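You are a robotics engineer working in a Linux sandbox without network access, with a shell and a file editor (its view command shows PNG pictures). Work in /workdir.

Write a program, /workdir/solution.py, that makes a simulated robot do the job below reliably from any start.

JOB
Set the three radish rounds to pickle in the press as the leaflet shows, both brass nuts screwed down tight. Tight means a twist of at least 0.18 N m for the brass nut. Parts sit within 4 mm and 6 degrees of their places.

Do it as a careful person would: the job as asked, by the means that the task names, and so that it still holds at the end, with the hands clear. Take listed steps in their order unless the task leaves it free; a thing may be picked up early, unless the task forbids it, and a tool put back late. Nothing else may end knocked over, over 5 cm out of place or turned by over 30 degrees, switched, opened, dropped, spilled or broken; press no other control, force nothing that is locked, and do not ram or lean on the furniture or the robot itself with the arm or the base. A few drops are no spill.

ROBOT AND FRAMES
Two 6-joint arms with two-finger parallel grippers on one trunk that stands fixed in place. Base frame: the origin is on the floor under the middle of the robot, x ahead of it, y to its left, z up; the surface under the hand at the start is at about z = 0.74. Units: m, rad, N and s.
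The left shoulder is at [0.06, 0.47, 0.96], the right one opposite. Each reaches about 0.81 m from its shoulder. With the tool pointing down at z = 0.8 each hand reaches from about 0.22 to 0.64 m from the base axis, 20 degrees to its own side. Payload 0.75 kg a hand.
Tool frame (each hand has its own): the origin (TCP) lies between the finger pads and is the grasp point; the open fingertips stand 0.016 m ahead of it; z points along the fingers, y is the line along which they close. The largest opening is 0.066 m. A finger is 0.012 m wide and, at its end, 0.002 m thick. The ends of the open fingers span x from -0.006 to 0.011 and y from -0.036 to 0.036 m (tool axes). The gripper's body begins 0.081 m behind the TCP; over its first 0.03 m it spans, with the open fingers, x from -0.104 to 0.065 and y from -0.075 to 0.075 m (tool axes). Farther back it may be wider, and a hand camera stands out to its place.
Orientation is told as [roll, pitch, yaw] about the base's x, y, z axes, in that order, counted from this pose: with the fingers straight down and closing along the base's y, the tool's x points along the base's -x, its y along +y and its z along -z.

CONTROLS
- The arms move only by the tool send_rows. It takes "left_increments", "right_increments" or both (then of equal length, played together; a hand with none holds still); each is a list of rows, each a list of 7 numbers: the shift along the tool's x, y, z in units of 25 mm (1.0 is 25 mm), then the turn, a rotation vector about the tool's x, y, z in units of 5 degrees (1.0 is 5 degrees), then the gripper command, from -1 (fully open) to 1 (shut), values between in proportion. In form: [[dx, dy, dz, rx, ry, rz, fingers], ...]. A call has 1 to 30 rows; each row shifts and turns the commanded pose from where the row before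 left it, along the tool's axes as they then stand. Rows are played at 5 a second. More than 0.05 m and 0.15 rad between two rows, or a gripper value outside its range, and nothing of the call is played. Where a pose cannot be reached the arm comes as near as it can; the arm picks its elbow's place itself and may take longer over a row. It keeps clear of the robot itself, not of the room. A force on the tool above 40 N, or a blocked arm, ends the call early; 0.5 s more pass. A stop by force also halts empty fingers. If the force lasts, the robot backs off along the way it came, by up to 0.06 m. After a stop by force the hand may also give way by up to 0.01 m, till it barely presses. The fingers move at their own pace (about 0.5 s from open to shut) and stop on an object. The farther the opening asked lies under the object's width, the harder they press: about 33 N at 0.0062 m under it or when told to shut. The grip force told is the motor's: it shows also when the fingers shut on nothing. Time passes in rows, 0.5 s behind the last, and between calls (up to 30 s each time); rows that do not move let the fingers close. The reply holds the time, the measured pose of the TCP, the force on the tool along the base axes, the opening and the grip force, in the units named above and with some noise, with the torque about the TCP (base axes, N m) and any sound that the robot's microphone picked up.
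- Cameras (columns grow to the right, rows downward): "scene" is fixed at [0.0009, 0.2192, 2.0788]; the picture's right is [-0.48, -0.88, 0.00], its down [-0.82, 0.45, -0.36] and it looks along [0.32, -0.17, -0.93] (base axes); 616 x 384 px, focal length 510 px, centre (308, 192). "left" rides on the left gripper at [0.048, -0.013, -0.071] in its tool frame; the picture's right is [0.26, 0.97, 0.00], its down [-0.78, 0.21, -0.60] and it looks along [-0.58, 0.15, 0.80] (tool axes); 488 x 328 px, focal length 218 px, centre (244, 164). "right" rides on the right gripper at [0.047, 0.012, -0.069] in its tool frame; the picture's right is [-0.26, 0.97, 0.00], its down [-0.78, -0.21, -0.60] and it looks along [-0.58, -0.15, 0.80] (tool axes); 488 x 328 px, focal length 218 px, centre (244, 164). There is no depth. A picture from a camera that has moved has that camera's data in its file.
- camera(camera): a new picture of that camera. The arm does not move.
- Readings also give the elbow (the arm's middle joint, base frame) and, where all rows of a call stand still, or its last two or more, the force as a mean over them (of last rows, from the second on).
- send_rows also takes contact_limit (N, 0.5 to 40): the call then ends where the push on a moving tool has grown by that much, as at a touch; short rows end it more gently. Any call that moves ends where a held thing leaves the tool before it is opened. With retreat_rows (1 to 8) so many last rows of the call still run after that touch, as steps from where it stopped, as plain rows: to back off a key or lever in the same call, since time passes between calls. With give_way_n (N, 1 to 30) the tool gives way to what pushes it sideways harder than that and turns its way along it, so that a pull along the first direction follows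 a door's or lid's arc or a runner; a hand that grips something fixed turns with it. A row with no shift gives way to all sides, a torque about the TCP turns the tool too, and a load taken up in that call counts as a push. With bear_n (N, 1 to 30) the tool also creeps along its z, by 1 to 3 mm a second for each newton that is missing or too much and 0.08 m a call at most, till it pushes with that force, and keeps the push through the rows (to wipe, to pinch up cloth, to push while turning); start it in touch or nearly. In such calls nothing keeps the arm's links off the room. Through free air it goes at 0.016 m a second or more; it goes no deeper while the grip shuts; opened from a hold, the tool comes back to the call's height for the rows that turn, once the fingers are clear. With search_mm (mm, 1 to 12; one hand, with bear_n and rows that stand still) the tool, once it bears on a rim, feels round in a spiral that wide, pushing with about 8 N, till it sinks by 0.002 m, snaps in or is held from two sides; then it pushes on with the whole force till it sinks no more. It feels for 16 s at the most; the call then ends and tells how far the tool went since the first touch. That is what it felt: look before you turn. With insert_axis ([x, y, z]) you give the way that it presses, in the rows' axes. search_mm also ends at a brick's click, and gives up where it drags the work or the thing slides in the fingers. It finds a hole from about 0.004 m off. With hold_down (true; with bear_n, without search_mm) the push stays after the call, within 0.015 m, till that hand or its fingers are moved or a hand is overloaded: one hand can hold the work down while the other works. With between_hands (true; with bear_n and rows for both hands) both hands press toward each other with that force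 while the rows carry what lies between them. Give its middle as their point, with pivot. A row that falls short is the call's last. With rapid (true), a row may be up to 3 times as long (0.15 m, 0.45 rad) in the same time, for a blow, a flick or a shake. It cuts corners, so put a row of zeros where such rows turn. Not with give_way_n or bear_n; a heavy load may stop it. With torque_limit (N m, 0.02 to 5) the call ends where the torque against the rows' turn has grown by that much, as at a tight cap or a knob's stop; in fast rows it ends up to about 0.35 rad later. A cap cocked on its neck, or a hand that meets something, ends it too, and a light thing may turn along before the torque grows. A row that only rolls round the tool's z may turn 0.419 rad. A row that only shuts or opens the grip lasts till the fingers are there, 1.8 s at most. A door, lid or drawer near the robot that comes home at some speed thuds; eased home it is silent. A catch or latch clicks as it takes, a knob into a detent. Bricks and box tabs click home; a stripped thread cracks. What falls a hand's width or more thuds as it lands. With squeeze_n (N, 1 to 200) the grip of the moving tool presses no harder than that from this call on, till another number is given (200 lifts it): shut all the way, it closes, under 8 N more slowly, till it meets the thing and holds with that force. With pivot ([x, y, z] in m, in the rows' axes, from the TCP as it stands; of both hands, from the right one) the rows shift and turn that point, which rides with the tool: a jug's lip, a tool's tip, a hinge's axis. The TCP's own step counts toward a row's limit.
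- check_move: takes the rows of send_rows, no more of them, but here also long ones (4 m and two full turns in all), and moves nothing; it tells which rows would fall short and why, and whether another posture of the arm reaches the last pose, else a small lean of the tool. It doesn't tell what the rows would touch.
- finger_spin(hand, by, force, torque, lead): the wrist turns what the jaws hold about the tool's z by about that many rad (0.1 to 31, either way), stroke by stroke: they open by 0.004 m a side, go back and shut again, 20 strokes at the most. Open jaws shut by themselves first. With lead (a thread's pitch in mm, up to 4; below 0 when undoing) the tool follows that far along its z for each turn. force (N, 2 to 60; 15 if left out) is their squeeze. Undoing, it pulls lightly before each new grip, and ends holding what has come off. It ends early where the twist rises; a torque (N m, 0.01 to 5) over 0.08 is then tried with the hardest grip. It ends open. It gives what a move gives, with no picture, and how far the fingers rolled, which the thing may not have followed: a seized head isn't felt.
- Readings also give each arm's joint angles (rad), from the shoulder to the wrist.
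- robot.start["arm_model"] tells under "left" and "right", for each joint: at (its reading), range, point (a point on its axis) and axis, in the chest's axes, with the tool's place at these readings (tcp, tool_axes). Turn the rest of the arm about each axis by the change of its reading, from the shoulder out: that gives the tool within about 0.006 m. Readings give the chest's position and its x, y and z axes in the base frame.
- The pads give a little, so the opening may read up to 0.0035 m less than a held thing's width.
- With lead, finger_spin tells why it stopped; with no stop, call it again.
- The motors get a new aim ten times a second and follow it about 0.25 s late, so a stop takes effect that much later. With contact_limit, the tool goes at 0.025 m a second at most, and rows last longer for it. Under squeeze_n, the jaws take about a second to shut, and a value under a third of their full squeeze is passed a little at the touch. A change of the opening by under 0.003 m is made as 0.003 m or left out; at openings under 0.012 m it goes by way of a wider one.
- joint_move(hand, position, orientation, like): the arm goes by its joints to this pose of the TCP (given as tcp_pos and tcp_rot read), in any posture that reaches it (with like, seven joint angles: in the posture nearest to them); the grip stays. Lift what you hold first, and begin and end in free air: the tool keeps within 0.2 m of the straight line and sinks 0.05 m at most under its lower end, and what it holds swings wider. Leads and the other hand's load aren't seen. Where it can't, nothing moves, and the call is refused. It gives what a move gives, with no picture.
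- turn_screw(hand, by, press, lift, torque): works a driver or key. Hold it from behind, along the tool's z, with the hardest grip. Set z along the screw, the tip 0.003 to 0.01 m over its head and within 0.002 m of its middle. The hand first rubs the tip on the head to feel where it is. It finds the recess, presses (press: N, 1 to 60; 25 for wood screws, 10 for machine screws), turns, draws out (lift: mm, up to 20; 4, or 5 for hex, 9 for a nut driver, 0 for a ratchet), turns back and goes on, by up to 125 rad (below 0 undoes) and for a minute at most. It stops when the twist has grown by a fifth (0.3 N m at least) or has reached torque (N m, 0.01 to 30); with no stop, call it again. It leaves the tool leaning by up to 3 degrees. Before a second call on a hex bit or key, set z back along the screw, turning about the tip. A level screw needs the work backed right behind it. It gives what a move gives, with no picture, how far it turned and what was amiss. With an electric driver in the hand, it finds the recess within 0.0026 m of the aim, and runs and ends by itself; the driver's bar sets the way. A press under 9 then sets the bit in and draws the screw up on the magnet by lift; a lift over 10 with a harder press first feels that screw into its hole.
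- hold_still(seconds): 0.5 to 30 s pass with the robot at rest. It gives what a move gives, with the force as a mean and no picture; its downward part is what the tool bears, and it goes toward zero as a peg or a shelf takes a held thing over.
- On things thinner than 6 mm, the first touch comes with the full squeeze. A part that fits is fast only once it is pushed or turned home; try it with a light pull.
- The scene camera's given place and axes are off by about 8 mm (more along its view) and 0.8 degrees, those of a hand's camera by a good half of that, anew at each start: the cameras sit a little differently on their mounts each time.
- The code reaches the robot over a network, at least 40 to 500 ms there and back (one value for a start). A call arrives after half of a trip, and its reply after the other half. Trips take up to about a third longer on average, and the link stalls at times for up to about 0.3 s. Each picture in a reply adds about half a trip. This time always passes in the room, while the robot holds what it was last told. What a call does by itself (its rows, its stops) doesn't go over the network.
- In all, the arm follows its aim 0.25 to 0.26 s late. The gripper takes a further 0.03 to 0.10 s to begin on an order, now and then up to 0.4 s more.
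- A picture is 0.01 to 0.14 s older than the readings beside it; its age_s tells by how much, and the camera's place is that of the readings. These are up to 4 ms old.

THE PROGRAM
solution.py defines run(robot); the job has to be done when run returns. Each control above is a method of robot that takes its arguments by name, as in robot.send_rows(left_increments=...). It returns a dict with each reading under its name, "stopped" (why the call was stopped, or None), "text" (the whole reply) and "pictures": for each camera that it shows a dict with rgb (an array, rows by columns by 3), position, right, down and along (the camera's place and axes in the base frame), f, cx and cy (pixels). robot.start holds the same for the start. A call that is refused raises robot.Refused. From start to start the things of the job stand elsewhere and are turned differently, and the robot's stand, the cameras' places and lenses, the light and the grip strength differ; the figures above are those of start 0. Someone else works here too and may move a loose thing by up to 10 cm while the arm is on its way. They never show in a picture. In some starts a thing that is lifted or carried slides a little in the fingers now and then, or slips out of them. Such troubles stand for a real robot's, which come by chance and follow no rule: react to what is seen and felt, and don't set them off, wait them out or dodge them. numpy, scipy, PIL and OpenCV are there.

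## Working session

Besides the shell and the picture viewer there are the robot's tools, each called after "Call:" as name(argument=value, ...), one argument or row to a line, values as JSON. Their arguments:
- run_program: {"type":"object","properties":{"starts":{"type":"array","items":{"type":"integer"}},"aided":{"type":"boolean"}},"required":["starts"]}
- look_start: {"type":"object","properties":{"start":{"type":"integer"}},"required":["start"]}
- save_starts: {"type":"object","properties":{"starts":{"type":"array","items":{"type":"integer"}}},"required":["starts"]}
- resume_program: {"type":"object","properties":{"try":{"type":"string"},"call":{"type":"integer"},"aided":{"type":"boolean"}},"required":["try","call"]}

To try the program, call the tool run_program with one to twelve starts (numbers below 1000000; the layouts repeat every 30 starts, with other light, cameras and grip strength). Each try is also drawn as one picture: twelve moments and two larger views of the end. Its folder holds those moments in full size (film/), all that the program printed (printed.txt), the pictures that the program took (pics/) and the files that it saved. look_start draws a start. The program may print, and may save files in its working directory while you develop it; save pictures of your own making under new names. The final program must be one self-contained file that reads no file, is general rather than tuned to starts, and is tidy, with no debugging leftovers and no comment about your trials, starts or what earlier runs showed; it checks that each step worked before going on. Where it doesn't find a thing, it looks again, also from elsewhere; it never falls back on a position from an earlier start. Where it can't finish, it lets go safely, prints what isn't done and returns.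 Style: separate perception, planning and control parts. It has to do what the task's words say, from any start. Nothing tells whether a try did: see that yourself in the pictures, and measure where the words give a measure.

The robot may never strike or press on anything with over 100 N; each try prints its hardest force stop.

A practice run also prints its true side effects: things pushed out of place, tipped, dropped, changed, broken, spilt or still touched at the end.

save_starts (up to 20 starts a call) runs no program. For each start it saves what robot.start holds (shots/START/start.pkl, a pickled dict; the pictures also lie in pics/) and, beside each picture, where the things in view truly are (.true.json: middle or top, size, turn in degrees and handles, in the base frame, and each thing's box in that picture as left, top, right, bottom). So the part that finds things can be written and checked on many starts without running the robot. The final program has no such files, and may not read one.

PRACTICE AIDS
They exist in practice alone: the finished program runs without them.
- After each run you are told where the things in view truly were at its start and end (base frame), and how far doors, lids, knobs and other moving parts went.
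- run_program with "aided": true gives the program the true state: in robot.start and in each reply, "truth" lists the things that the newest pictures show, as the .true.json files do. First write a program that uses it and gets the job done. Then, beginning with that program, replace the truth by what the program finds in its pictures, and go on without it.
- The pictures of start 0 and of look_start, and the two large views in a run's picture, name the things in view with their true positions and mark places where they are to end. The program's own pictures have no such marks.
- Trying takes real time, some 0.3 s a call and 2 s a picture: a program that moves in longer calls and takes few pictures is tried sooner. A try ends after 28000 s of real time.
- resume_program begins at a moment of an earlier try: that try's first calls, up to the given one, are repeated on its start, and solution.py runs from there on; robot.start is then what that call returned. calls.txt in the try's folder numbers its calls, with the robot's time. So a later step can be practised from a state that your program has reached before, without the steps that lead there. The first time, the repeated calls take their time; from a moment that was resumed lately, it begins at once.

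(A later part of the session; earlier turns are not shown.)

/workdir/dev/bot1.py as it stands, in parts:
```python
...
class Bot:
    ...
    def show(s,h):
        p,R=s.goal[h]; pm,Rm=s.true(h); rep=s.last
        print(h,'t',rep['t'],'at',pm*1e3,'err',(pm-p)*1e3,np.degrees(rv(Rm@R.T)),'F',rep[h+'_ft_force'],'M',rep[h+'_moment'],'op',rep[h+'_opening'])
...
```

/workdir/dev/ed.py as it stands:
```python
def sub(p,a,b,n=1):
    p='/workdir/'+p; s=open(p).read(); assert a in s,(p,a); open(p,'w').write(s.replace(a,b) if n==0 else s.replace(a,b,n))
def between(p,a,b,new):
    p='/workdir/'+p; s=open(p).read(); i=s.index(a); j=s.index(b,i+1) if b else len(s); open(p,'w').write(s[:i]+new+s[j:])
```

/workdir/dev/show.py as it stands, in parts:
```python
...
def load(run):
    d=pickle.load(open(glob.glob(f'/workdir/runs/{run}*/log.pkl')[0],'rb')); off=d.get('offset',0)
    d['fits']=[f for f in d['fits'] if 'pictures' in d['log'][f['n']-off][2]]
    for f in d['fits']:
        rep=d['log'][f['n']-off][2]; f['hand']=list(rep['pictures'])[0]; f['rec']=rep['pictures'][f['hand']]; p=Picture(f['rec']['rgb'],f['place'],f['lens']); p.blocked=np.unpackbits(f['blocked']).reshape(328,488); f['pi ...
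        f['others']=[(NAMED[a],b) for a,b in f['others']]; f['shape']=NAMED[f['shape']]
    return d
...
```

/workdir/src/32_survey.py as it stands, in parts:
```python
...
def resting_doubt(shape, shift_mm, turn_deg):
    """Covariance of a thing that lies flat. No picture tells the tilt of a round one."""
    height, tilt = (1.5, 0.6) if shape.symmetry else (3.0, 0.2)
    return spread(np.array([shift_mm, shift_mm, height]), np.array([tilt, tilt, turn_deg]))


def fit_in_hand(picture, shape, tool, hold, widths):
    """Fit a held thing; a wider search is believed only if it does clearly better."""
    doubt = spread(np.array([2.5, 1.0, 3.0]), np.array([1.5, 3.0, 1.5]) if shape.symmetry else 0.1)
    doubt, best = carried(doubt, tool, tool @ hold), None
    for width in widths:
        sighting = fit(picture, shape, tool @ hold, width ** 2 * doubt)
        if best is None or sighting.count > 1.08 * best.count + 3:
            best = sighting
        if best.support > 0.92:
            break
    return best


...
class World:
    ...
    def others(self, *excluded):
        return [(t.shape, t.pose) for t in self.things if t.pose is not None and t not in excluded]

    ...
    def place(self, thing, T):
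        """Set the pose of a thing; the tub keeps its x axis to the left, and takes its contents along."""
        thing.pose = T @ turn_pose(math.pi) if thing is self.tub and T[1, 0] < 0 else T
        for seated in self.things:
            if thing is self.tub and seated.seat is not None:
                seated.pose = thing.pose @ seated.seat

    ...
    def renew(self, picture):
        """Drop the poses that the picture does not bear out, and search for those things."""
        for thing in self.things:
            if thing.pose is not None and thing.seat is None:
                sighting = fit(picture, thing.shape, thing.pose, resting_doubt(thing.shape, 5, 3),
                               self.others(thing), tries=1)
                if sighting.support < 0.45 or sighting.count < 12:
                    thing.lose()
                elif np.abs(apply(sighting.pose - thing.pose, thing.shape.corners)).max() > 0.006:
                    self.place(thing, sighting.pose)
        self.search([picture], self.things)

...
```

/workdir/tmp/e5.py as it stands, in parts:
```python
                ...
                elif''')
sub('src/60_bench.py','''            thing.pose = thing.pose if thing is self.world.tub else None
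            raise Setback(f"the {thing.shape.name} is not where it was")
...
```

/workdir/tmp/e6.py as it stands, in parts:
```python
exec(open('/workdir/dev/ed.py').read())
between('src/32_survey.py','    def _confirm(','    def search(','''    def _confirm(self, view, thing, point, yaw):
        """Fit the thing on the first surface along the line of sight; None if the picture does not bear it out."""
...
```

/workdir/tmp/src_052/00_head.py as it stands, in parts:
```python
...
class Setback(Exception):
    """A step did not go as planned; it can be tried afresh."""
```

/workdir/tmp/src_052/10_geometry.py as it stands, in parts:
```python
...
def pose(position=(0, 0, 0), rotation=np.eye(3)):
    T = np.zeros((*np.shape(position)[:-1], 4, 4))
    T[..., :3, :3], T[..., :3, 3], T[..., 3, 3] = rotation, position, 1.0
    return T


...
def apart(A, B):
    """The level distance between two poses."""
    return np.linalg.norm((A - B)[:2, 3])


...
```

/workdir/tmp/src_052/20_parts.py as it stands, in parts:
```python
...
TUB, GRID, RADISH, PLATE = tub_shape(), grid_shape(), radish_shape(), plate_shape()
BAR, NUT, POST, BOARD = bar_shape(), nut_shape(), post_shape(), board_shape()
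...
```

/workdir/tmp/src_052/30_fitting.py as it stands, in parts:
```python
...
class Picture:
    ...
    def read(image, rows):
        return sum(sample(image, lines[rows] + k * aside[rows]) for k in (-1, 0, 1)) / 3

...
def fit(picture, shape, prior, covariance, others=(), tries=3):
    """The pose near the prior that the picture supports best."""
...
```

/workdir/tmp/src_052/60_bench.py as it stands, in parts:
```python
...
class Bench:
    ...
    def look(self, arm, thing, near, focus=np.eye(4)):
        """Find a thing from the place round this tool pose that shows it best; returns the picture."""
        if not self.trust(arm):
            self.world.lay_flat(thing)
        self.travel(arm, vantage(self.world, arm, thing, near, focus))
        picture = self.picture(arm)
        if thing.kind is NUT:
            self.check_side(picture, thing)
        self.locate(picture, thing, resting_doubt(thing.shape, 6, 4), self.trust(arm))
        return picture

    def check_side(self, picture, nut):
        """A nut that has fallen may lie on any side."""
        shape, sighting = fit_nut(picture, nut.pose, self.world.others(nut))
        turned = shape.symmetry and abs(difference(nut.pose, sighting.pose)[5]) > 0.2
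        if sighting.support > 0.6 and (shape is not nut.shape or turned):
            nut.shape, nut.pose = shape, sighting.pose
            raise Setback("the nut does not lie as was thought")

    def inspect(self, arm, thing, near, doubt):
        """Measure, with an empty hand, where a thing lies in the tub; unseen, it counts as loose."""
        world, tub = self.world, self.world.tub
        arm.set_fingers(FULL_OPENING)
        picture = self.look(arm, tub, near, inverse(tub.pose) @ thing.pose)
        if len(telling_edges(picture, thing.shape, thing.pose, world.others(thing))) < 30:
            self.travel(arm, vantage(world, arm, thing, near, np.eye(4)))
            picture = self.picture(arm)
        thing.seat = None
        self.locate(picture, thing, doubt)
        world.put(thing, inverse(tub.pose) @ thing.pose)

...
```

```bash
cd /workdir; grep -E "^\[(3[2-6][0-9]|49[0-9]|5[0-4][0-9]) " runs/054_start61/dev.txt | cut -c1-170 | head -70; python dev/show.py 054_start61 "[342,344,349,354,363,536]" 1.3
```

```text
[320 526s] SETBACK the right arm stopped short (stopped in row 5 (right hand): the held thing left the tool; the commanded pose is now the measured one)
[323 530s]    fingers 6 -> 6.0 0.1
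[329 541s] CARRY bar right lean 8 merit 3.2 [ 619.1 -152.7] -> the bar on the posts
[331 548s]    fit bar 0.70/148 [-15.2   1.5  -0.2] [ 0.1 -0.1  0.2] err [ 3.6 33.2 -0.2] yaw 0.3 tilt 0.2/0
[332 550s]    settle r 0 [ 0.5  0.8 -2.4]  
[333 550s]    fit bar 0.70/148 [-3.   0.2  0.5] [ 0.2 -0.1 -0.1] err [ 3.3 30.2  0.3] yaw 0.2 tilt 0.4/0
[334 551s]    fingers 48 -> 48.0 0.2
[335 552s]    settle r 1 [ 1.3 -0.1 -0.9]  
[338 556s]    descend r 3 [ 1.3  0.9 -1.3]   0.7/1 2.7/1 1.3/1
[339 556s]    fingers 0 -> 31.2 31.1
[342 559s]    fit bar 0.72/141 [-8.1  1.1 -0.3] [1.8 0.1 0.5] err [ 2.4 22.6  0.8] yaw 0.0 tilt 2.7/0
[342 559s]    fit bar 0.79/152 [-11.8  -1.9  -2.1] [-10.9   0.2   0.6] err [ 3.5 18.8 -1.1] yaw 0.0 tilt 10.1/0
[344 564s]    fit bar 0.73/143 [0.2 0.2 0.7] [ 0.2 -0.4  0.1] err [ 3.4 25.9  0.4] yaw -0.1 tilt 1.7/2
[344 564s]    fit bar 0.74/145 [0.1 0.4 0.9] [ 1.1 -0.4  0.1] err [ 3.3 25.8  0.5] yaw -0.0 tilt 2.2/2
[344 564s]    fit bar 0.77/146 [0.2 0.5 0.7] [ 1.8 -0.5  0.1] err [ 3.3 25.9  0.3] yaw -0.0 tilt 2.7/2
[344 564s]    fit tub 0.56/42 [1.2 0.8 0.2] [0.5 0.1 0.3] err [ 2.  -0.7 -0.1] yaw -0.3 tilt 0.5/0
[346 566s]    fit bar 0.78/151 [-0.3 -0.2 -0.9] [-0.1  0.6 -0.1] err [ 3.4 25.3 -0.6] yaw -0.6 tilt 0.9/2
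[346 566s]    fit bar 0.79/153 [-0.4 -0.5 -1.2] [-1.3  0.7 -0.2] err [ 3.6 25.2 -0.9] yaw -0.6 tilt 1.1/2
[346 566s]    fit bar 0.78/151 [-0.8 -0.8 -1.3] [-2.2  0.6 -0.1] err [ 3.6 24.8 -1. ] yaw -0.6 tilt 1.9/2
[346 566s]    fit tub 0.56/35 [-0.1 -0.   0. ] [ 0.1 -0.1  0. ] err [ 2.1 -0.9 -0.1] yaw -0.3 tilt 0.6/0
[348 568s]    settle r 2 [0.8 0.2 1.5]  
[349 568s]    fit bar 0.71/139 [0.1 0.1 0.4] [ 0.1 -0.3  0.1] err [ 3.  25.2 -0. ] yaw 0.0 tilt 1.8/3
[349 568s]    fit bar 0.71/137 [-1.7  0.3  0.4] [ 0.5 -0.3  0.1] err [ 2.9 23.4 -0. ] yaw 0.1 tilt 1.9/3
[349 568s]    fit bar 0.70/136 [-0.9 -0.   0. ] [-0.4 -0.1  0.1] err [ 3.1 24.2 -0.4] yaw 0.0 tilt 1.5/3
[349 568s]    fit tub 0.56/34 [-0.  -0.3  0. ] [ 0.  -0.1  0. ] err [ 2.4 -0.9 -0.1] yaw -0.3 tilt 0.6/0
[350 570s]    settle r 1 [0.7 0.1 0.1]  
[350 570s]    settle r 0 [0.7 0.1 0.1]  
[353 573s]    descend r 3 [ 1.4 13.6  0. ] [-0.1  0.1 -0. ]  1.7/1 1.7/8
[354 573s]    fit bar 0.78/152 [-0.1 -0.4 -0.6] [-1.   0.2 -0.1] err [ 3.1 24.9  0.1] yaw -0.3 tilt 1.8/3
[354 573s]    fit bar 0.78/150 [-1.2 -0.7 -0.8] [-2.4  0.2 -0.1] err [ 3.2 23.9 -0.2] yaw -0.3 tilt 2.9/3
[354 573s]    holes [0.7 6.4] [array([-107. ,   -1.2]), array([109.5,  -1.2])]
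[359 578s]    settle r 3 [ 0.8 -0.7 -0.3]  
[362 582s]    descend r 3 [ 2.3 12.6 -2.8] [-0.2  0.1 -0.1]  1.3/0 2.2/11
[363 582s]    fit bar 0.78/151 [-0.7 -0.1 -5. ] [ 2.1  3.1 -0.4] err [ 3.2 25.1 -0.4] yaw 0.3 tilt 2.4/2
[363 582s]    fit bar 0.83/161 [-11.7  -2.6  -6.4] [-8.3  3.4 -0.1] err [ 4.  14.1 -2.2] yaw 0.3 tilt 8.4/2
[363 582s]    holes [ 0.5 -4.4] [array([-106.3,   -0.2]), array([110.2,  -1.7])]
[367 586s]    settle r 2 [ 0.4 -0.9 -0.8]  
[369 588s]    descend r 2 [ 0.5 13.7  1.5] [-0.2  0.1 -0. ]  0.6/4
[492 703s]    settle r 2 [0.4 0.4 4.4]  
[495 706s]    descend r 3 [ 2.  14.2  1.2] [-0.2  0.2 -0.1]  0.9/0 1.8/7
[496 706s]    fit bar 0.71/133 [-0.9 -0.5 -1.8] [-0.2  1.3 -0.1] err [ 3.8 29.6  0.6] yaw -0.2 tilt 1.3/6
[496 706s]    fit bar 0.71/137 [-1.  -0.6 -1.7] [-1.7  1.2 -0.1] err [ 3.6 29.5  0.7] yaw -0.2 tilt 1.9/6
[496 706s]    holes [1.8 6.2] [array([-103.4,   -2.8]), array([113.1,  -2.6])]
[499 711s] SETBACK the bar does not go on the first post
[503 719s]    fit bar 0.77/145 [ 0.1 -0.1 -0.4] [ 0.   0.2 -0. ] err [ 2.5 27.5  0.2] yaw 0.3 tilt 0.6/6
[503 719s]    fit bar 0.76/143 [ 0.1 -0.1 -0.4] [ 0.2  0.2 -0. ] err [ 2.5 27.6  0.2] yaw 0.3 tilt 0.7/6
[503 719s]    fit bar 0.78/146 [-0.6 -0.1 -0.3] [-0.6  0.2 -0. ] err [ 2.4 26.8  0.3] yaw 0.3 tilt 0.5/6
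[508 725s]    descend r 4 [ 3.4 17.2 -6.7] [-0.1  0.  -0.1]  0.9/0 1.1/0 2.8/4
[509 726s]    fingers 46 -> 46.1 0.1
[513 730s]    fit bar 0.83/158 [-8.9  1.8 -0.9] [-0.1 -0.   0.1] err [ 2.7 18.3 -0.9] yaw -0.3 tilt 0.1/0
[516 737s] CARRY bar right lean 25 merit 4.1 [587.2 -52. ] -> the bar on the posts
[518 743s]    fit bar 1.02/222 [-2. -0. -0.] [-0.  -0.3  0.1] err [ 3.2 -4.1 -0. ] yaw -0.2 tilt 0.3/0
[519 745s]    settle r 0 [0.8 1.3 1.2]  
[520 745s]    fit bar 1.01/221 [-0.4  0.4 -0.4] [ 0.1  0.  -0.1] err [ 2.9 -4.4 -0.5] yaw -0.3 tilt 0.4/0
[521 746s]    fingers 48 -> 48.0 0.0
[521 746s]    settle r 0 [0.9 0.  5.1]  
[524 749s]    descend r 3 [ 0.4 -1.6  1.6]   0.7/1 0.8/1 0.4/1
[525 750s]    fingers 0 -> 31.5 31.1
[528 752s]    fit bar 1.01/188 [ 0.  -0.4 -0.2] [-0.1 -0.  -0.1] err [ 2.7 -4.1 -0.5] yaw -0.2 tilt 0.4/0
[530 758s]    fit bar 0.88/164 [-0.1  0.   0.3] [-0.2 -0.1 -0. ] err [ 3.2 -2.1 -0.4] yaw -0.1 tilt 1.5/1
[530 758s]    fit bar 0.88/165 [-0.1 -0.1  0.3] [-0.5 -0.1 -0. ] err [ 3.2 -2.1 -0.4] yaw -0.1 tilt 1.5/1
[530 758s]    fit bar 0.87/163 [-0.1 -0.1  0.3] [-0.6 -0.1 -0. ] err [ 3.2 -2.1 -0.4] yaw -0.1 tilt 1.6/1
[530 758s]    fit tub 0.98/99 [ 1.6 -0.9  1.5] [ 0.2 -0.5  0.2] err [ 3.4 -0.9  1.1] yaw -0.4 tilt 0.5/0
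[532 760s]    fit bar 0.88/164 [ 0.  -0.  -0.3] [-0.1  0.1  0. ] err [ 4.2 -1.6 -0.2] yaw -0.5 tilt 1.6/1
[532 760s]    fit bar 0.87/163 [ 0.  -0.  -0.3] [-0.2  0.1  0. ] err [ 4.3 -1.6 -0.2] yaw -0.5 tilt 1.6/1
[532 760s]    fit bar 0.87/162 [ 0.  -0.1 -0.3] [-0.2  0.1  0. ] err [ 4.3 -1.6 -0.3] yaw -0.5 tilt 1.6/1
[532 760s]    fit tub 0.93/54 [-0.3 -0.3  0.1] [-0.1  0.   0. ] err [ 3.5 -1.1  1.3] yaw -0.4 tilt 0.4/0
[534 762s]    settle r 2 [ 0.4  1.  -3.7]  
[535 762s]    fit bar 0.88/164 [0.  0.  0.1] [ 0.1 -0.   0. ] err [ 4.3 -2.6 -0.7] yaw -0.4 tilt 2.1/2
[535 762s]    fit bar 0.88/164 [0.  0.1 0.1] [ 0.1 -0.   0. ] err [ 4.3 -2.6 -0.7] yaw -0.4 tilt 2.1/2Traceback (most recent call last):
  File "/workdir/dev/show.py", line 15, in <module>
    else: ims.append(cv2.resize(list(d['log'][n-d.get('offset',0)][2]['pictures'].values())[0]['rgb'][:,:,::-1].astype(np.uint8),(int(488*z),int(328*z))))
                                     ~~~~~~~~~~~~~~~~~~~~~~~~~~~~~~~~^^^^^^^^^^^^
KeyError: 'pictures'
```

View /workdir/tmp/a.png

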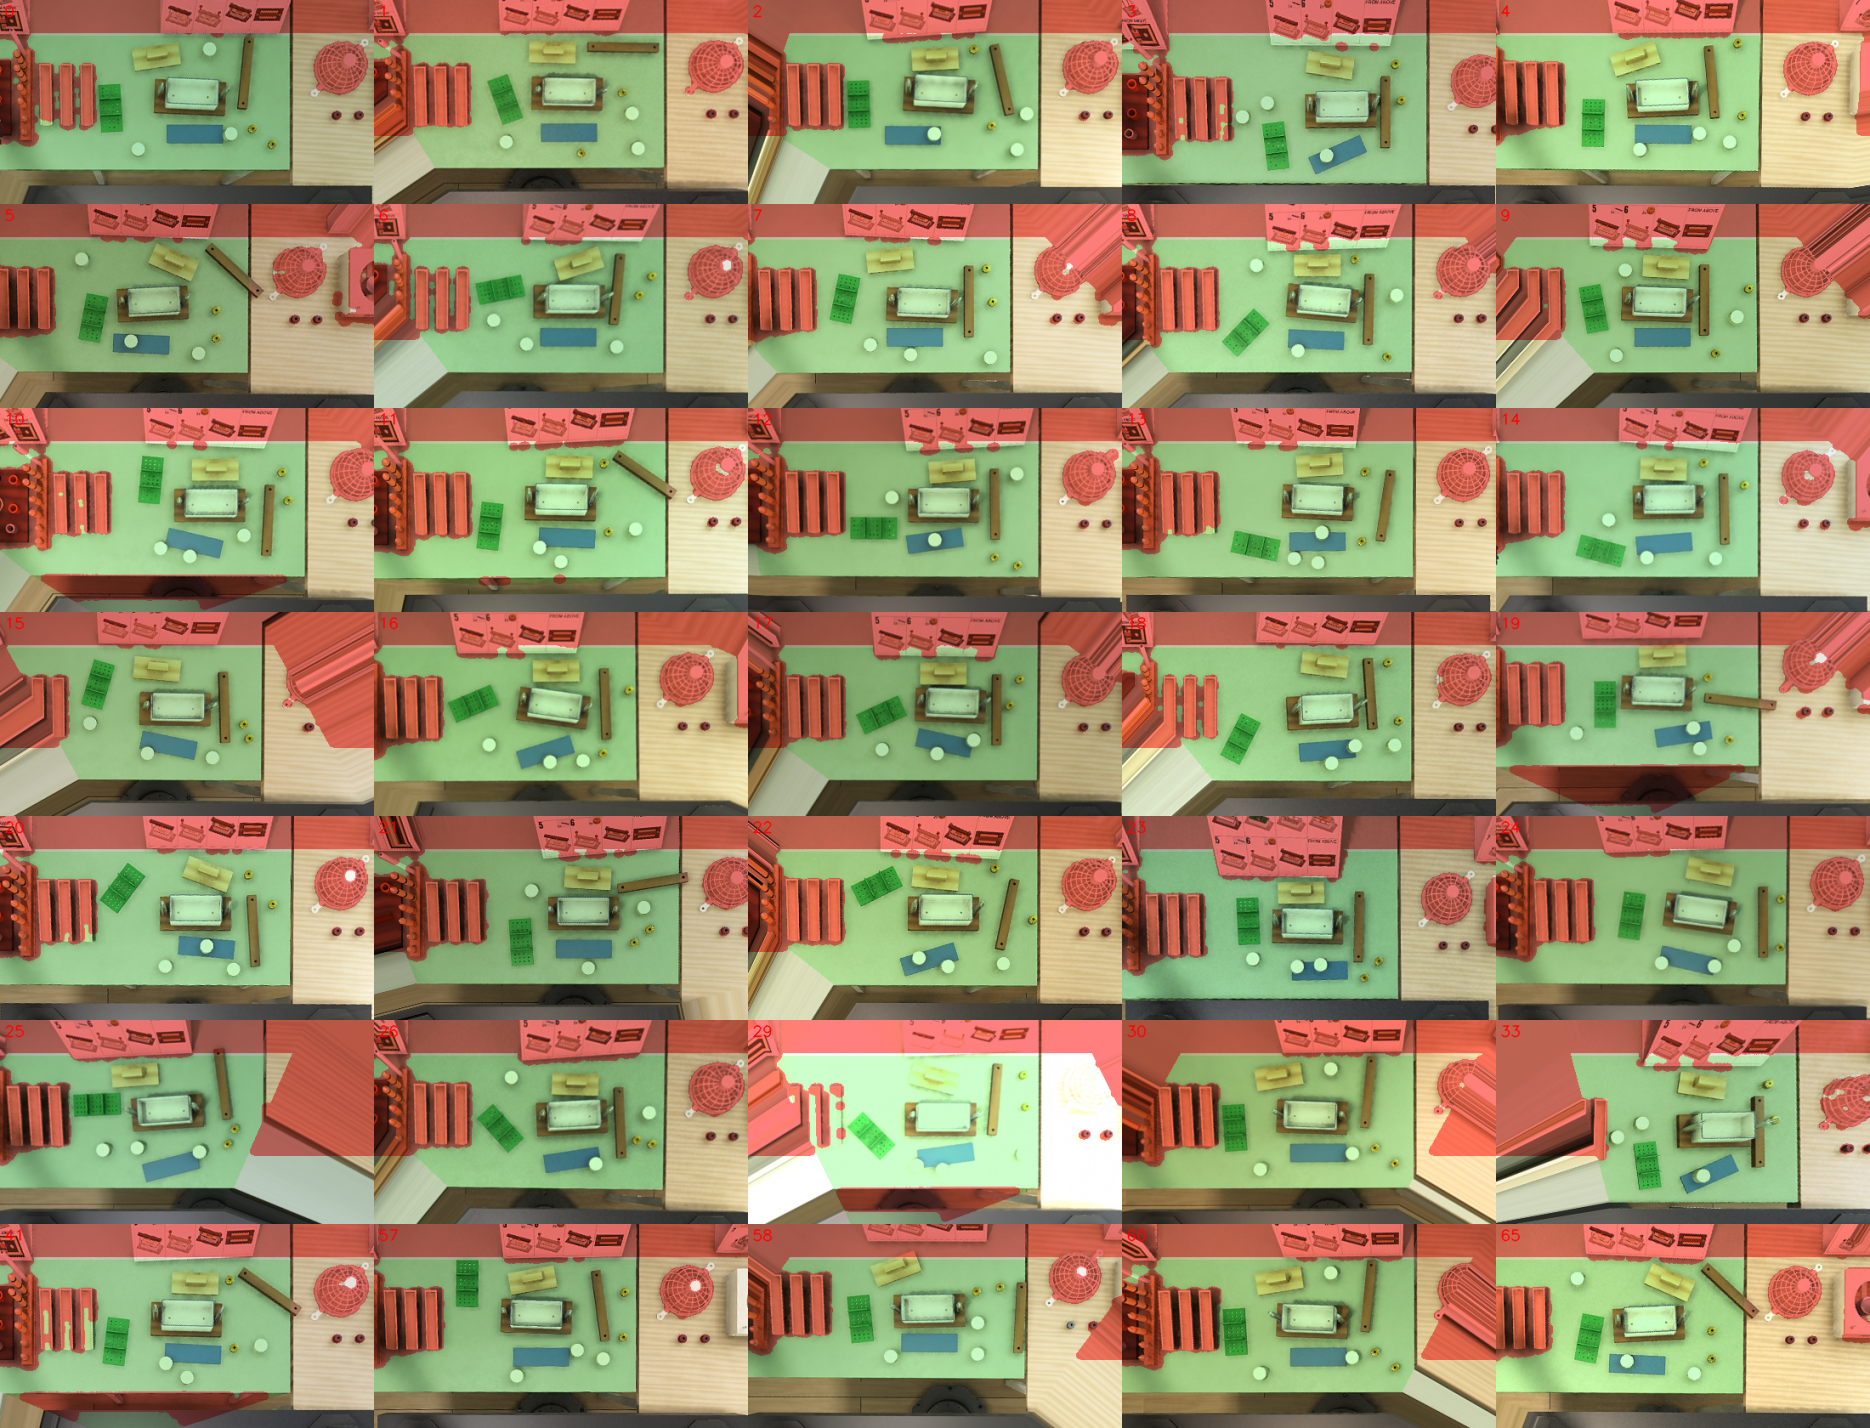

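```bash
cd /workdir; sed -n '/^def fit(/,$p' src/30_fitting.py; cat dev/show.py; cat > tmp/e.py <<'E'
exec(open('/workdir/dev/ed.py').read())
f='src/32_survey.py'
sub(f,'''def fit_in_hand(picture''','''def fit_lengthwise(picture, shape, T, doubt, others):
    """The long edges of a part fit anywhere along them, so a doubtful fit is tried further along."""
    best = first = fit(picture, shape, T, doubt, others)
    for shift in (0.025, -0.025, 0.05, -0.05, 0.075, -0.075) if shape.size[0] > 0.1 else ():
        if 0.3 < best.support < 0.92:
            sighting = fit(picture, shape, first.pose @ pose((shift, 0, 0)), doubt, others)
            if sighting.count > 1.05 * best.count and sighting.support > best.support + 0.06:
                best = sighting
    return best


def fit_in_hand(picture''')
E
python tmp/e.py; sed -n 1,45p dev/rec.py
```

```text
def fit(picture, shape, prior, covariance, others=(), tries=3):
    """The pose near the prior that the picture supports best."""
    sightings = [refine(picture, shape, prior, prior, covariance, others, covariance)]
    for T in likely_poses(picture, shape, prior, covariance, others, tries):
        sightings.append(refine(picture, shape, T, prior, covariance, others, covariance / 6))

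    def merit(sighting):
        step = difference(prior, sighting.pose)
        return sighting.count * (0.5 + sighting.support) - step @ np.linalg.solve(covariance, step)

    best = max(sightings, key=merit)
    return best._replace(pose=ranged(picture, shape, best.pose, prior, covariance)) if shape.lobed else best
exec(open('/workdir/dev/lib.py').read())
NAMED={s.name:s for s in (TUB,GRID,RADISH,PLATE,BAR,NUT,BOARD,UPTURNED_NUT,FALLEN_NUT)}
def load(run):
    d=pickle.load(open(glob.glob(f'/workdir/runs/{run}*/log.pkl')[0],'rb')); off=d.get('offset',0)
    d['fits']=[f for f in d['fits'] if 'pictures' in d['log'][f['n']-off][2]]
    for f in d['fits']:
        rep=d['log'][f['n']-off][2]; f['hand']=list(rep['pictures'])[0]; f['rec']=rep['pictures'][f['hand']]; p=Picture(f['rec']['rgb'],f['place'],f['lens']); p.blocked=np.unpackbits(f['blocked']).reshape(328,488); f['pic']=p
        f['others']=[(NAMED[a],b) for a,b in f['others']]; f['shape']=NAMED[f['shape']]
    return d
if __name__=='__main__':
    d=load(sys.argv[1]); ns=eval(sys.argv[2]); z=float(sys.argv[3]) if len(sys.argv)>3 else 1; ims=[]
    for n in ns:
        fs=[f for f in d['fits'] if f['n']==n]
        if fs: ims.append(overlay(fs[0]['pic'],[(f['shape'],f['pose'],match_edges(f['pic'],f['shape'],f['pose'],spread(.1,.1),f['others'])) for f in fs],z))
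        else: ims.append(cv2.resize(list(d['log'][n-d.get('offset',0)][2]['pictures'].values())[0]['rgb'][:,:,::-1].astype(np.uint8),(int(488*z),int(328*z))))
    sheet(ims,max(1,int(1950//(488*z))),'/workdir/tmp/a.png',1,ns)

import pickle, time, traceback
MAX_SETBACKS=5
np.set_printoptions(suppress=True,precision=1,linewidth=200)
class Recorder:
    def __init__(s,robot): s._r=robot; s.start=robot.start; s.Refused=robot.Refused; s.log=[('start',{},robot.start)]; s.out=open('dev.txt','w'); s.truth=robot.start.get('truth'); s.t=0; s.n=0; s.fits=[]
    def __getattr__(s,name):
        if name.startswith('__'): raise AttributeError(name)
        def call(**kw):
            rep=getattr(s._r,name)(**kw); s.n+=1; s.log.append((name,kw,{k:v for k,v in dict(rep).items() if k!='pictures' or name=='camera'})); s.truth=rep.get('truth') or s.truth; s.t=rep.get('t',s.t); return rep
        return call
    def P(s,*a): print(f'[{s.n} {s.t:.0f}s]',*a,file=s.out,flush=True)
    def save(s,**extra): pickle.dump(dict(log=s.log,fits=s.fits,**extra),open('log.pkl','wb'))
_SH={'press tub':TUB,'drain grid':GRID,'radish round':RADISH,'pressing plate':PLATE,'cross bar':BAR,'brass nut':NUT,'small cutting board':BOARD}
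def instrument(robot):
    G=globals(); P=robot.P; old_fit=G['fit']
    def fit_(picture,shape,prior,cov,others=(),tries=3):
        s=old_fit(picture,shape,prior,cov,others,tries)
        if picture.rgb.shape[0]==328 and shape.name!='fingers' and abs(picture.place[2,3])>.1:
            d=difference(prior,s.pose); tr=[t for t in robot.truth or [] if _SH.get(t['name']) is (NUT if 'nut' in shape.name else shape)]; e=''
            if tr:
                c=apply(s.pose,[0,0,shape.corners[:,2].max()/2]); t=min(tr,key=lambda t:np.linalg.norm(c-t['centre'])); e=f"err {(c-t['centre'])*1e3} yaw {math.degrees(wrap(yaw_of(s.pose)-math.radians(t['yaw']),math.pi)) if shape.symmetry else 0:.1f} tilt {math.degrees(tilt_of(s.pose)):.1f}/{t.get('tilt')}"
            robot.fits.append(dict(n=robot.n,place=picture.place,lens=picture.lens,blocked=np.packbits(picture.blocked),shape=shape.name,prior=prior,cov=cov,pose=s.pose,others=[(a.name,b) for a,b in others],truth=robot.truth))
            (shape is not FALLEN_NUT or s.support>.75) and P('   fit',shape.name[:5],f'{s.support:.2f}/{s.count:.0f}',d[:3]*1e3,np.degrees(d[3:]),e)
        return s
    G['fit']=fit_
    for name in ('settle','descend'):
        def wrapm(old,name=name):
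            def f(self,goal,*a,**k):
                n=robot.n; r=old(self,goal,*a,**k); P('  ',name,self.hand[0],robot.n-n,np.array(self.miss(goal))*1e3,r.moment if r is not None else '',self.__dict__.pop('strides','')); return r
            return f
        setattr(Arm,name,wrapm(getattr(Arm,name)))
    for name in ('roll',):
        def wrapm(old,name=name):
            def f(self,*a,**k):
                T=self.tool; r=old(self,*a,**k); (abs(a[0])>.1 and (a[0]<0 or not r)) or P('  ',name,round(a[0],2),'moved',(self.tool-T)[:3,3]*1e3,'q6',round(self.rolled,2),'lag',round(SIDE[self.hand]*joints_for(self.hand,self.command)[5]-self.rolled,3),'F',self.reply[self.hand+'_ft_force'],'M',self.reply[self.hand+'_moment'][2],'open',round(self.opening*1e3,1),'|',(self.reply['stopped'] or '')[:90],[l for l in self.reply['text'].split('\n') if 'heard' in l],'| true',true_nuts(robot)); return r
            return f
        setattr(Arm,name,wrapm(getattr(Arm,name)))
    old_pr=Arm.press
    def pr(self,path,start=None):
        r=old_pr(self,path,start)
        if start is not None: self.strides=self.__dict__.get('strides','')+f" {np.linalg.norm((self.tool-forward(self.hand,path[-1]))[:2,3])*1e3:.1f}/{self.borne:.0f}"
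        return r
    Arm.press=pr
    old_h=G['hole_heights']
```

```bash
cd /workdir; cat > tmp/e.py <<'E'
exec(open('/workdir/dev/ed.py').read())
f='src/32_survey.py'
sub(f,'''                sighting = fit(picture, thing.shape, thing.pose, resting_doubt(thing.shape, 5, 3),
                               self.others(thing), tries=1)
''','''                sighting = fit_lengthwise(picture, thing.shape, thing.pose, resting_doubt(thing.shape, 5, 3),
                                          self.others(thing))
''')
f='src/60_bench.py'
sub(f,'''        if thing.kind is NUT:
            self.check_side(picture, thing)
''','''        if thing.kind is NUT:
            self.check_side(picture, thing)
        elif thing.shape.symmetry and not arm.load:
            self.check_ends(picture, thing)
''')
sub(f,'''    def inspect(self''','''    def check_ends(self, picture, thing):
        """A long part that was moved along its length still shows most edges where they were."""
        doubt = resting_doubt(thing.shape, 6, 4)
        sighting = fit_lengthwise(picture, thing.shape, thing.pose, doubt, self.world.others(thing))
        if sighting.support > 0.7 and apart(sighting.pose, thing.pose) > 0.025:
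            self.world.place(thing, sighting.pose)
            raise Setback(f"the {thing.shape.name} is not where it was")

    def inspect(self''')
E
python tmp/e.py; cat > dev/l1.py <<'E'
import sys; argv=sys.argv; __name__='m'
exec(open('/workdir/dev/show.py').read())
rng=np.random.default_rng(0)
for run in argv[1:]:
    d=load(run); o=[]
    for f in d['fits']:
        sh=f['shape']
        if sh in (BAR,PLATE,GRID,TUB,BOARD) and np.allclose(f['cov'],resting_doubt(sh,6,4)) and (sh is not TUB or f['n']<120):
            a=fit(f['pic'],sh,f['prior'],f['cov'],f['others']); b=fit_lengthwise(f['pic'],sh,f['prior'],f['cov'],f['others']); r=[]
            for dx in (-.06,-.04,-.02,.02,.04,.06):
                c=fit_lengthwise(f['pic'],sh,b.pose@pose((dx,0,0)),f['cov'],f['others']); e=apart(c.pose,b.pose)*1e3; r.append('.' if e<3 else 'x' if c.support<.5 else f'{e:.0f}({c.support:.2f})')
            print(run[4:],f['n'],sh.name[:3],f'{a.support:.2f}',f'MOVED {apart(a.pose,b.pose)*1e3:.0f} {b.support:.2f}' if apart(a.pose,b.pose)>.001 else '',*r)
E
time python dev/l1.py 054_start61 054_start49 054_start53
```

```text
start61 25 tub 0.98  . . . . . .
start61 46 tub 1.01  . . . . . .
start61 71 tub 0.97  . . . . . .
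start61 75 gri 0.97  . . . . . .
start61 89 tub 0.92  . . . . . .
start61 235 pla 0.89  . . . . . x
start61 255 pla 1.00  . . . . . .
start61 290 bar 1.02  . . . . . .
start61 309 bar 1.02  . . . . . .
start61 331 bar 0.70 MOVED 36 1.01 . . . . . .
start61 518 bar 1.02  12(0.93) . . . . .
start49 26 cut 0.91  9(0.85) . . . . .
start49 45 bar 1.01  . . . . . .
start49 70 tub 0.96  . . . . . .
start49 93 tub 0.98  . . . . . x
start49 117 tub 0.93  . . . . . .
start49 121 gri 0.99  . . . . . .
start49 349 pla 0.88  . . . . . .
start49 370 pla 0.86  . . . . . .
start49 406 bar 0.99  . . . . . .
start53 28 tub 0.99  . . . . . .
start53 32 gri 0.99  . . . . . .
start53 42 tub 0.98  . . . . . .
start53 44 gri 0.98  . . . . . .
start53 56 tub 0.96  33(0.57) 33(0.58) . . . .
start53 94 tub 0.99  . . . . . .
start53 118 tub 1.01  . . . . . .
start53 225 pla 0.98  . . . . . .
start53 245 pla 1.00  . . . . . .
start53 279 bar 1.00  . . . . . .
real	1m16.845s
user	1m15.212s
sys	0m2.711s
```

```bash
cd /workdir; cat > tmp/e.py <<'E'
exec(open('/workdir/dev/ed.py').read())
f='src/60_bench.py'
between(f,'''        if sighting.support > 0.7 and apart(sighting.pose''','''            raise Setback(f"the {thing.shape.name} is not where it was")

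    def inspect''','''        shift = apart(sighting.pose, thing.pose) if sighting.support > 0.7 else 0.0
        if shift > 0.012:
            self.world.place(thing, sighting.pose)
        if shift > 0.025:
''')
E
python tmp/e.py; sed -n '/def check_ends/,/def inspect/p' src/60_bench.py; dev/go.sh 9
```

```text
    def check_ends(self, picture, thing):
        """A long part that was moved along its length still shows most edges where they were."""
        doubt = resting_doubt(thing.shape, 6, 4)
        sighting = fit_lengthwise(picture, thing.shape, thing.pose, doubt, self.world.others(thing))
        shift = apart(sighting.pose, thing.pose) if sighting.support > 0.7 else 0.0
        if shift > 0.012:
            self.world.place(thing, sighting.pose)
        if shift > 0.025:
            raise Setback(f"the {thing.shape.name} is not where it was")

    def inspect(self, arm, thing, near, doubt):
2714 solution.py
```

Call:
run_program(
  starts=[32,36,66,47,44,69],
  aided=true,
)

```text
start 32: the program ran to its end; ended at 848 s after 474 calls; force stops 0; side effects: none; picture: runs/055_start32/film.png
truly, at the start (base frame, m): radish round middle [0.312, -0.287, 0.751], turned -30.0 degrees; radish round middle [0.438, -0.32, 0.751], turned -4.0 degrees; radish round middle [0.366, 0.003, 0.757], turned -90.0 degrees; press tub middle [0.506, -0.014, 0.799], turned -93.0 degrees; drain grid middle [0.478, 0.27, 0.751], turned 2.0 degrees; pressing plate middle [0.634, -0.001, 0.76], turned -87.0 degrees; cross bar middle [0.561, -0.236, 0.748], turned 13.0 degrees; brass nut middle [0.398, -0.2, 0.749], turned 0.0 degrees; brass nut middle [0.667, -0.135, 0.749], turned 118.0 degrees; small cutting board middle [0.367, 0.077, 0.743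], turned -90.0 degrees; noodle chute middle [0.497, 0.348, 0.764], turned -180.0 degrees; thumb nut middle [0.437, -0.53, 0.75], turned -90.0 degrees
truly, at the end (base frame, m): press tub middle [0.479, -0.012, 0.799], turned -90.0 degrees; pressing plate middle [0.48, -0.014, 0.809], turned -91.0 degrees; cross bar middle [0.48, -0.011, 0.838], turned 90.0 degrees; brass nut middle [0.303, -0.058, 0.749], turned -46.0 degrees; brass nut middle [0.753, -0.293, 0.749], turned -38.0 degrees; thumb nut middle [0.437, -0.61, 0.75], turned -90.0 degrees; thumb nut middle [0.437, -0.53, 0.75], turned -90.0 degrees; noodle chute middle [0.497, 0.488, 0.764], turned -180.0 degrees; tall post middle [0.592, 0.562, 0.811], turned -90.0 degrees; noodle chute middle [0.497, 0.418, 0.764], turned -180.0 degrees; riser pipe middle [0.637, 0.562, 0.833], turned -90.0 degrees; fan guard middle [0.607, -0.545, 0.774], turned -90.0 degrees; noodle chute middle [0.497, 0.348, 0.764], turned -180.0 degrees
Starting the step afresh: the radish round is not where it was.
Starting the step afresh: the right arm stopped short (stopped in row 7 (right hand): the held thing left the tool; the commanded pose is now the measured one).
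Starting the step afresh: no way is seen to get nut 1 screwed tight.
Starting the step afresh: no way is seen to get nut 1 screwed tight.
Starting the step afresh: no way is seen to get nut 1 screwed tight.

start 36: the program ran to its end; ended at 1168 s after 620 calls; force stops 0; side effects: none; picture: runs/055_start36/film.png
truly, at the start (base frame, m): radish round middle [0.428, 0.238, 0.751], turned -173.0 degrees; radish round middle [0.336, -0.194, 0.751], turned 62.0 degrees; radish round middle [0.345, 0.122, 0.751], turned 58.0 degrees; press tub middle [0.497, -0.03, 0.799], turned -90.0 degrees; drain grid middle [0.54, 0.212, 0.751], turned 101.0 degrees; pressing plate middle [0.632, -0.065, 0.76], turned -73.0 degrees; cross bar middle [0.542, -0.2, 0.748], turned -5.0 degrees; brass nut middle [0.52, -0.277, 0.749], turned 45.0 degrees; brass nut middle [0.588, -0.322, 0.749], turned -42.0 degrees; small cutting board middle [0.372, -0.03, 0.743], turned -90.0 degrees; noodle chute middle [0.497, 0.348, 0.764], turned 180.0 degrees; noodle chute middle [0.497, 0.418, 0.764], turned 180.0 degrees
truly, at the end (base frame, m): press tub middle [0.475, -0.018, 0.799], turned -90.0 degrees; pressing plate middle [0.476, -0.019, 0.809], turned -89.0 degrees; cross bar middle [0.476, -0.017, 0.838], turned 91.0 degrees; brass nut middle [0.474, 0.09, 0.855], turned 149.0 degrees; brass nut middle [0.476, -0.126, 0.855], turned -37.0 degrees; short post middle [0.367, 0.562, 0.771], turned -90.0 degrees; short post middle [0.412, 0.562, 0.771], turned -90.0 degrees; medium post middle [0.457, 0.562, 0.791], turned -90.0 degrees; thumb nut middle [0.437, -0.61, 0.75], turned -90.0 degrees; medium post middle [0.502, 0.562, 0.791],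 turned -90.0 degrees; tall post middle [0.547, 0.562, 0.811], turned -90.0 degrees; post rack middle [0.502, 0.562, 0.751], turned -90.0 degrees; noodle chute middle [0.497, 0.488, 0.764], turned 180.0 degrees; tall post middle [0.592, 0.562, 0.811], turned -90.0 degrees; noodle chute middle [0.497, 0.418, 0.764], turned 180.0 degrees; riser pipe middle [0.637, 0.562, 0.833], turned -90.0 degrees
Starting the step afresh: the radish round is not where it was.

start 66: the program ran to its end; ended at 1168 s after 625 calls; force stops 0; side effects: none; picture: runs/055_start66/film.png
truly, at the start (base frame, m): radish round middle [0.428, 0.238, 0.751], turned -173.0 degrees; radish round middle [0.336, -0.194, 0.751], turned 62.0 degrees; radish round middle [0.345, 0.122, 0.751], turned 58.0 degrees; press tub middle [0.497, -0.03, 0.799], turned -90.0 degrees; drain grid middle [0.54, 0.212, 0.751], turned 101.0 degrees; pressing plate middle [0.632, -0.065, 0.76], turned -73.0 degrees; cross bar middle [0.542, -0.2, 0.748], turned -5.0 degrees; brass nut middle [0.52, -0.277, 0.749], turned 45.0 degrees; brass nut middle [0.588, -0.322, 0.749], turned -42.0 degrees; noodle chute middle [0.497, 0.348, 0.764], turned 180.0 degrees; small cutting board middle [0.372, -0.03, 0.743], turned -90.0 degrees; noodle chute middle [0.497, 0.418, 0.764], turned 180.0 degrees; noodle chute middle [0.497, 0.488, 0.764], turned 180.0 degrees; medium post middle [0.457, 0.562, 0.791], turned -90.0 degrees; short post middle [0.367, 0.562, 0.771], turned -90.0 degrees; short post middle [0.412, 0.562, 0.771], turned -90.0 degrees
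truly, at the end (base frame, m): press tub middle [0.475, -0.02, 0.799], turned -89.0 degrees; drain grid middle [0.477, -0.02, 0.774], turned 91.0 degrees; pressing plate middle [0.476, -0.02, 0.809], turned -90.0 degrees; cross bar middle [0.476, -0.019, 0.838], turned 91.0 degrees; brass nut middle [0.474, 0.088, 0.855], turned 129.0 degrees; brass nut middle [0.476, -0.128, 0.855], turned 23.0 degrees; short post middle [0.367, 0.562, 0.771], turned -90.0 degrees; short post middle [0.412, 0.562, 0.771], turned -90.0 degrees; medium post middle [0.457, 0.562, 0.791], turned -90.0 degrees; thumb nut middle [0.437, -0.61, 0.75], turned -90.0 degrees; medium post middle [0.502, 0.562, 0.791], turned -90.0 degrees; tall post middle [0.547, 0.562, 0.811], turned -90.0 degrees; post rack middle [0.502, 0.562, 0.751], turned -90.0 degrees; noodle chute middle [0.497, 0.488, 0.764], turned 180.0 degrees; noodle chute middle [0.497, 0.418, 0.764], turned 180.0 degrees; fan guard middle [0.607, -0.545, 0.774], turned -90.0 degrees

start 47: the program ran to its end; ended at 1261 s after 761 calls; force stops 0; side effects: none; picture: runs/055_start47/film.png
truly, at the start (base frame, m): radish round middle [0.341, -0.007, 0.755], turned 126.0 degrees; radish round middle [0.354, 0.186, 0.751], turned -79.0 degrees; radish round middle [0.387, -0.135, 0.757], turned 146.0 degrees; press tub middle [0.511, -0.055, 0.799], turned -92.0 degrees; drain grid middle [0.479, 0.19, 0.751], turned 115.0 degrees; pressing plate middle [0.625, -0.03, 0.76], turned -90.0 degrees; cross bar middle [0.497, -0.22, 0.748], turned 0.0 degrees; brass nut middle [0.604, -0.3, 0.749], turned 44.0 degrees; brass nut middle [0.512, -0.266, 0.749], turned -4.0 degrees; small cutting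 board middle [0.38, -0.035, 0.743], turned -102.0 degrees
truly, at the end (base frame, m): press tub middle [0.494, -0.01, 0.799], turned -90.0 degrees; drain grid middle [0.496, -0.012, 0.774], turned 90.0 degrees; pressing plate middle [0.494, -0.01, 0.809], turned -90.0 degrees; cross bar middle [0.495, -0.009, 0.838], turned 90.0 degrees; brass nut middle [0.495, -0.118, 0.855], turned 44.0 degrees; brass nut middle [0.494, 0.098, 0.855], turned 102.0 degrees; short post middle [0.367, 0.562, 0.771], turned -90.0 degrees; short post middle [0.412, 0.562, 0.771], turned -90.0 degrees; medium post middle [0.457, 0.562, 0.791], turned -90.0 degrees; thumb nut middle [0.437, -0.61, 0.75], turned -90.0 degrees; thumb nut middle [0.437, -0.53, 0.75], turned -90.0 degrees; medium post middle [0.502, 0.562, 0.791], turned -90.0 degrees; tall post middle [0.547, 0.562, 0.811], turned -90.0 degrees; post rack middle [0.502, 0.562, 0.751], turned -90.0 degrees; noodle chute middle [0.497, 0.488, 0.764], turned 180.0 degrees; tall post middle [0.592, 0.562, 0.811], turned -90.0 degrees
Starting the step afresh: the grid is not where it was.

start 44: the program ran to its end; ended at 1030 s after 650 calls; force stops 0; side effects: none; picture: runs/055_start44/film.png
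truly, at the start (base frame, m): radish round middle [0.444, 0.261, 0.751], turned 36.0 degrees; radish round middle [0.313, 0.128, 0.755], turned 56.0 degrees; radish round middle [0.31, -0.114, 0.751], turned 148.0 degrees; press tub middle [0.51, 0.052, 0.799], turned -89.0 degrees; drain grid middle [0.338, 0.29, 0.751], turned 75.0 degrees; pressing plate middle [0.627, 0.068, 0.76], turned -92.0 degrees; cross bar middle [0.487, -0.147, 0.748], turned 1.0 degrees; brass nut middle [0.649, -0.073, 0.749], turned -82.0 degrees; brass nut middle [0.571, -0.218, 0.749], turned 26.0 degrees; small cutting board middle [0.364, 0.065, 0.743], turned -85.0 degrees
truly, at the end (base frame, m): press tub middle [0.473, 0.015, 0.799], turned -93.0 degrees; drain grid middle [0.475, 0.017, 0.774], turned -93.0 degrees; pressing plate middle [0.472, 0.014, 0.809], turned -93.0 degrees; cross bar middle [0.472, 0.016, 0.838], turned 87.0 degrees; brass nut middle [0.478, 0.123, 0.855], turned -131.0 degrees; brass nut middle [0.467, -0.092, 0.855], turned 79.0 degrees; short post middle [0.367, 0.662, 0.771], turned -90.0 degrees; short post middle [0.412, 0.662, 0.771], turned -90.0 degrees; medium post middle [0.457, 0.662, 0.791], turned -90.0 degrees; thumb nut middle [0.437, -0.51, 0.75], turned -90.0 degrees; medium post middle [0.502, 0.662, 0.791], turned -90.0 degrees; noodle chute middle [0.497, 0.588, 0.764], turned 180.0 degrees; tall post middle [0.547, 0.662, 0.811], turned -90.0 degrees; thumb nut middle [0.437, -0.43, 0.75], turned -90.0 degrees; noodle chute middle [0.497, 0.518, 0.764], turned 180.0 degrees; post rack middle [0.502, 0.662, 0.751], turned -90.0 degrees

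start 69: the program ran to its end; ended at 1065 s after 587 calls; force stops 0; side effects: none; picture: runs/055_start69/film.png
truly, at the start (base frame, m): radish round middle [0.605, 0.203, 0.751], turned -29.0 degrees; radish round middle [0.306, 0.236, 0.751], turned 148.0 degrees; radish round middle [0.44, -0.188, 0.751], turned -16.0 degrees; press tub middle [0.486, 0.091, 0.799], turned -92.0 degrees; drain grid middle [0.474, 0.314, 0.751], turned 10.0 degrees; pressing plate middle [0.62, 0.057, 0.76], turned -94.0 degrees; cross bar middle [0.503, -0.077, 0.748], turned 180.0 degrees; brass nut middle [0.542, -0.235, 0.749], turned -117.0 degrees; brass nut middle [0.313, -0.115, 0.749], turned -118.0 degrees; small cutting board middle [0.372, 0.07, 0.743], turned -90.0 degrees; noodle chute middle [0.497, 0.448, 0.764], turned 180.0 degrees; noodle chute middle [0.497, 0.518, 0.764], turned 180.0 degrees; thumb nut middle [0.437, -0.43, 0.75], turned -90.0 degrees
truly, at the end (base frame, m): press tub middle [0.47, 0.012, 0.799], turned -90.0 degrees; pressing plate middle [0.47, 0.011, 0.809], turned -90.0 degrees; cross bar middle [0.47, 0.011, 0.838], turned -90.0 degrees; brass nut middle [0.469, -0.096, 0.855], turned -121.0 degrees; brass nut middle [0.47, 0.12, 0.855], turned 5.0 degrees; short post middle [0.367, 0.662, 0.771], turned -90.0 degrees; short post middle [0.412, 0.662, 0.771], turned -90.0 degrees; medium post middle [0.457, 0.662, 0.791], turned -90.0 degrees; thumb nut middle [0.437, -0.51, 0.75], turned -90.0 degrees; medium post middle [0.502, 0.662, 0.791], turned -90.0 degrees; noodle chute middle [0.497, 0.588, 0.764], turned 180.0 degrees; tall post middle [0.547, 0.662, 0.811], turned -90.0 degrees;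 thumb nut middle [0.437, -0.43, 0.75], turned -90.0 degrees; noodle chute middle [0.497, 0.518, 0.764], turned 180.0 degrees; post rack middle [0.502, 0.662, 0.751], turned -90.0 degrees; noodle chute middle [0.497, 0.448, 0.764], turned 180.0 degrees
Starting the step afresh: the bar is not where it was.
Starting the step afresh: the right arm stopped short (stopped in row 5 (right hand): the held thing left the tool; the commanded pose is now the measured one).
```

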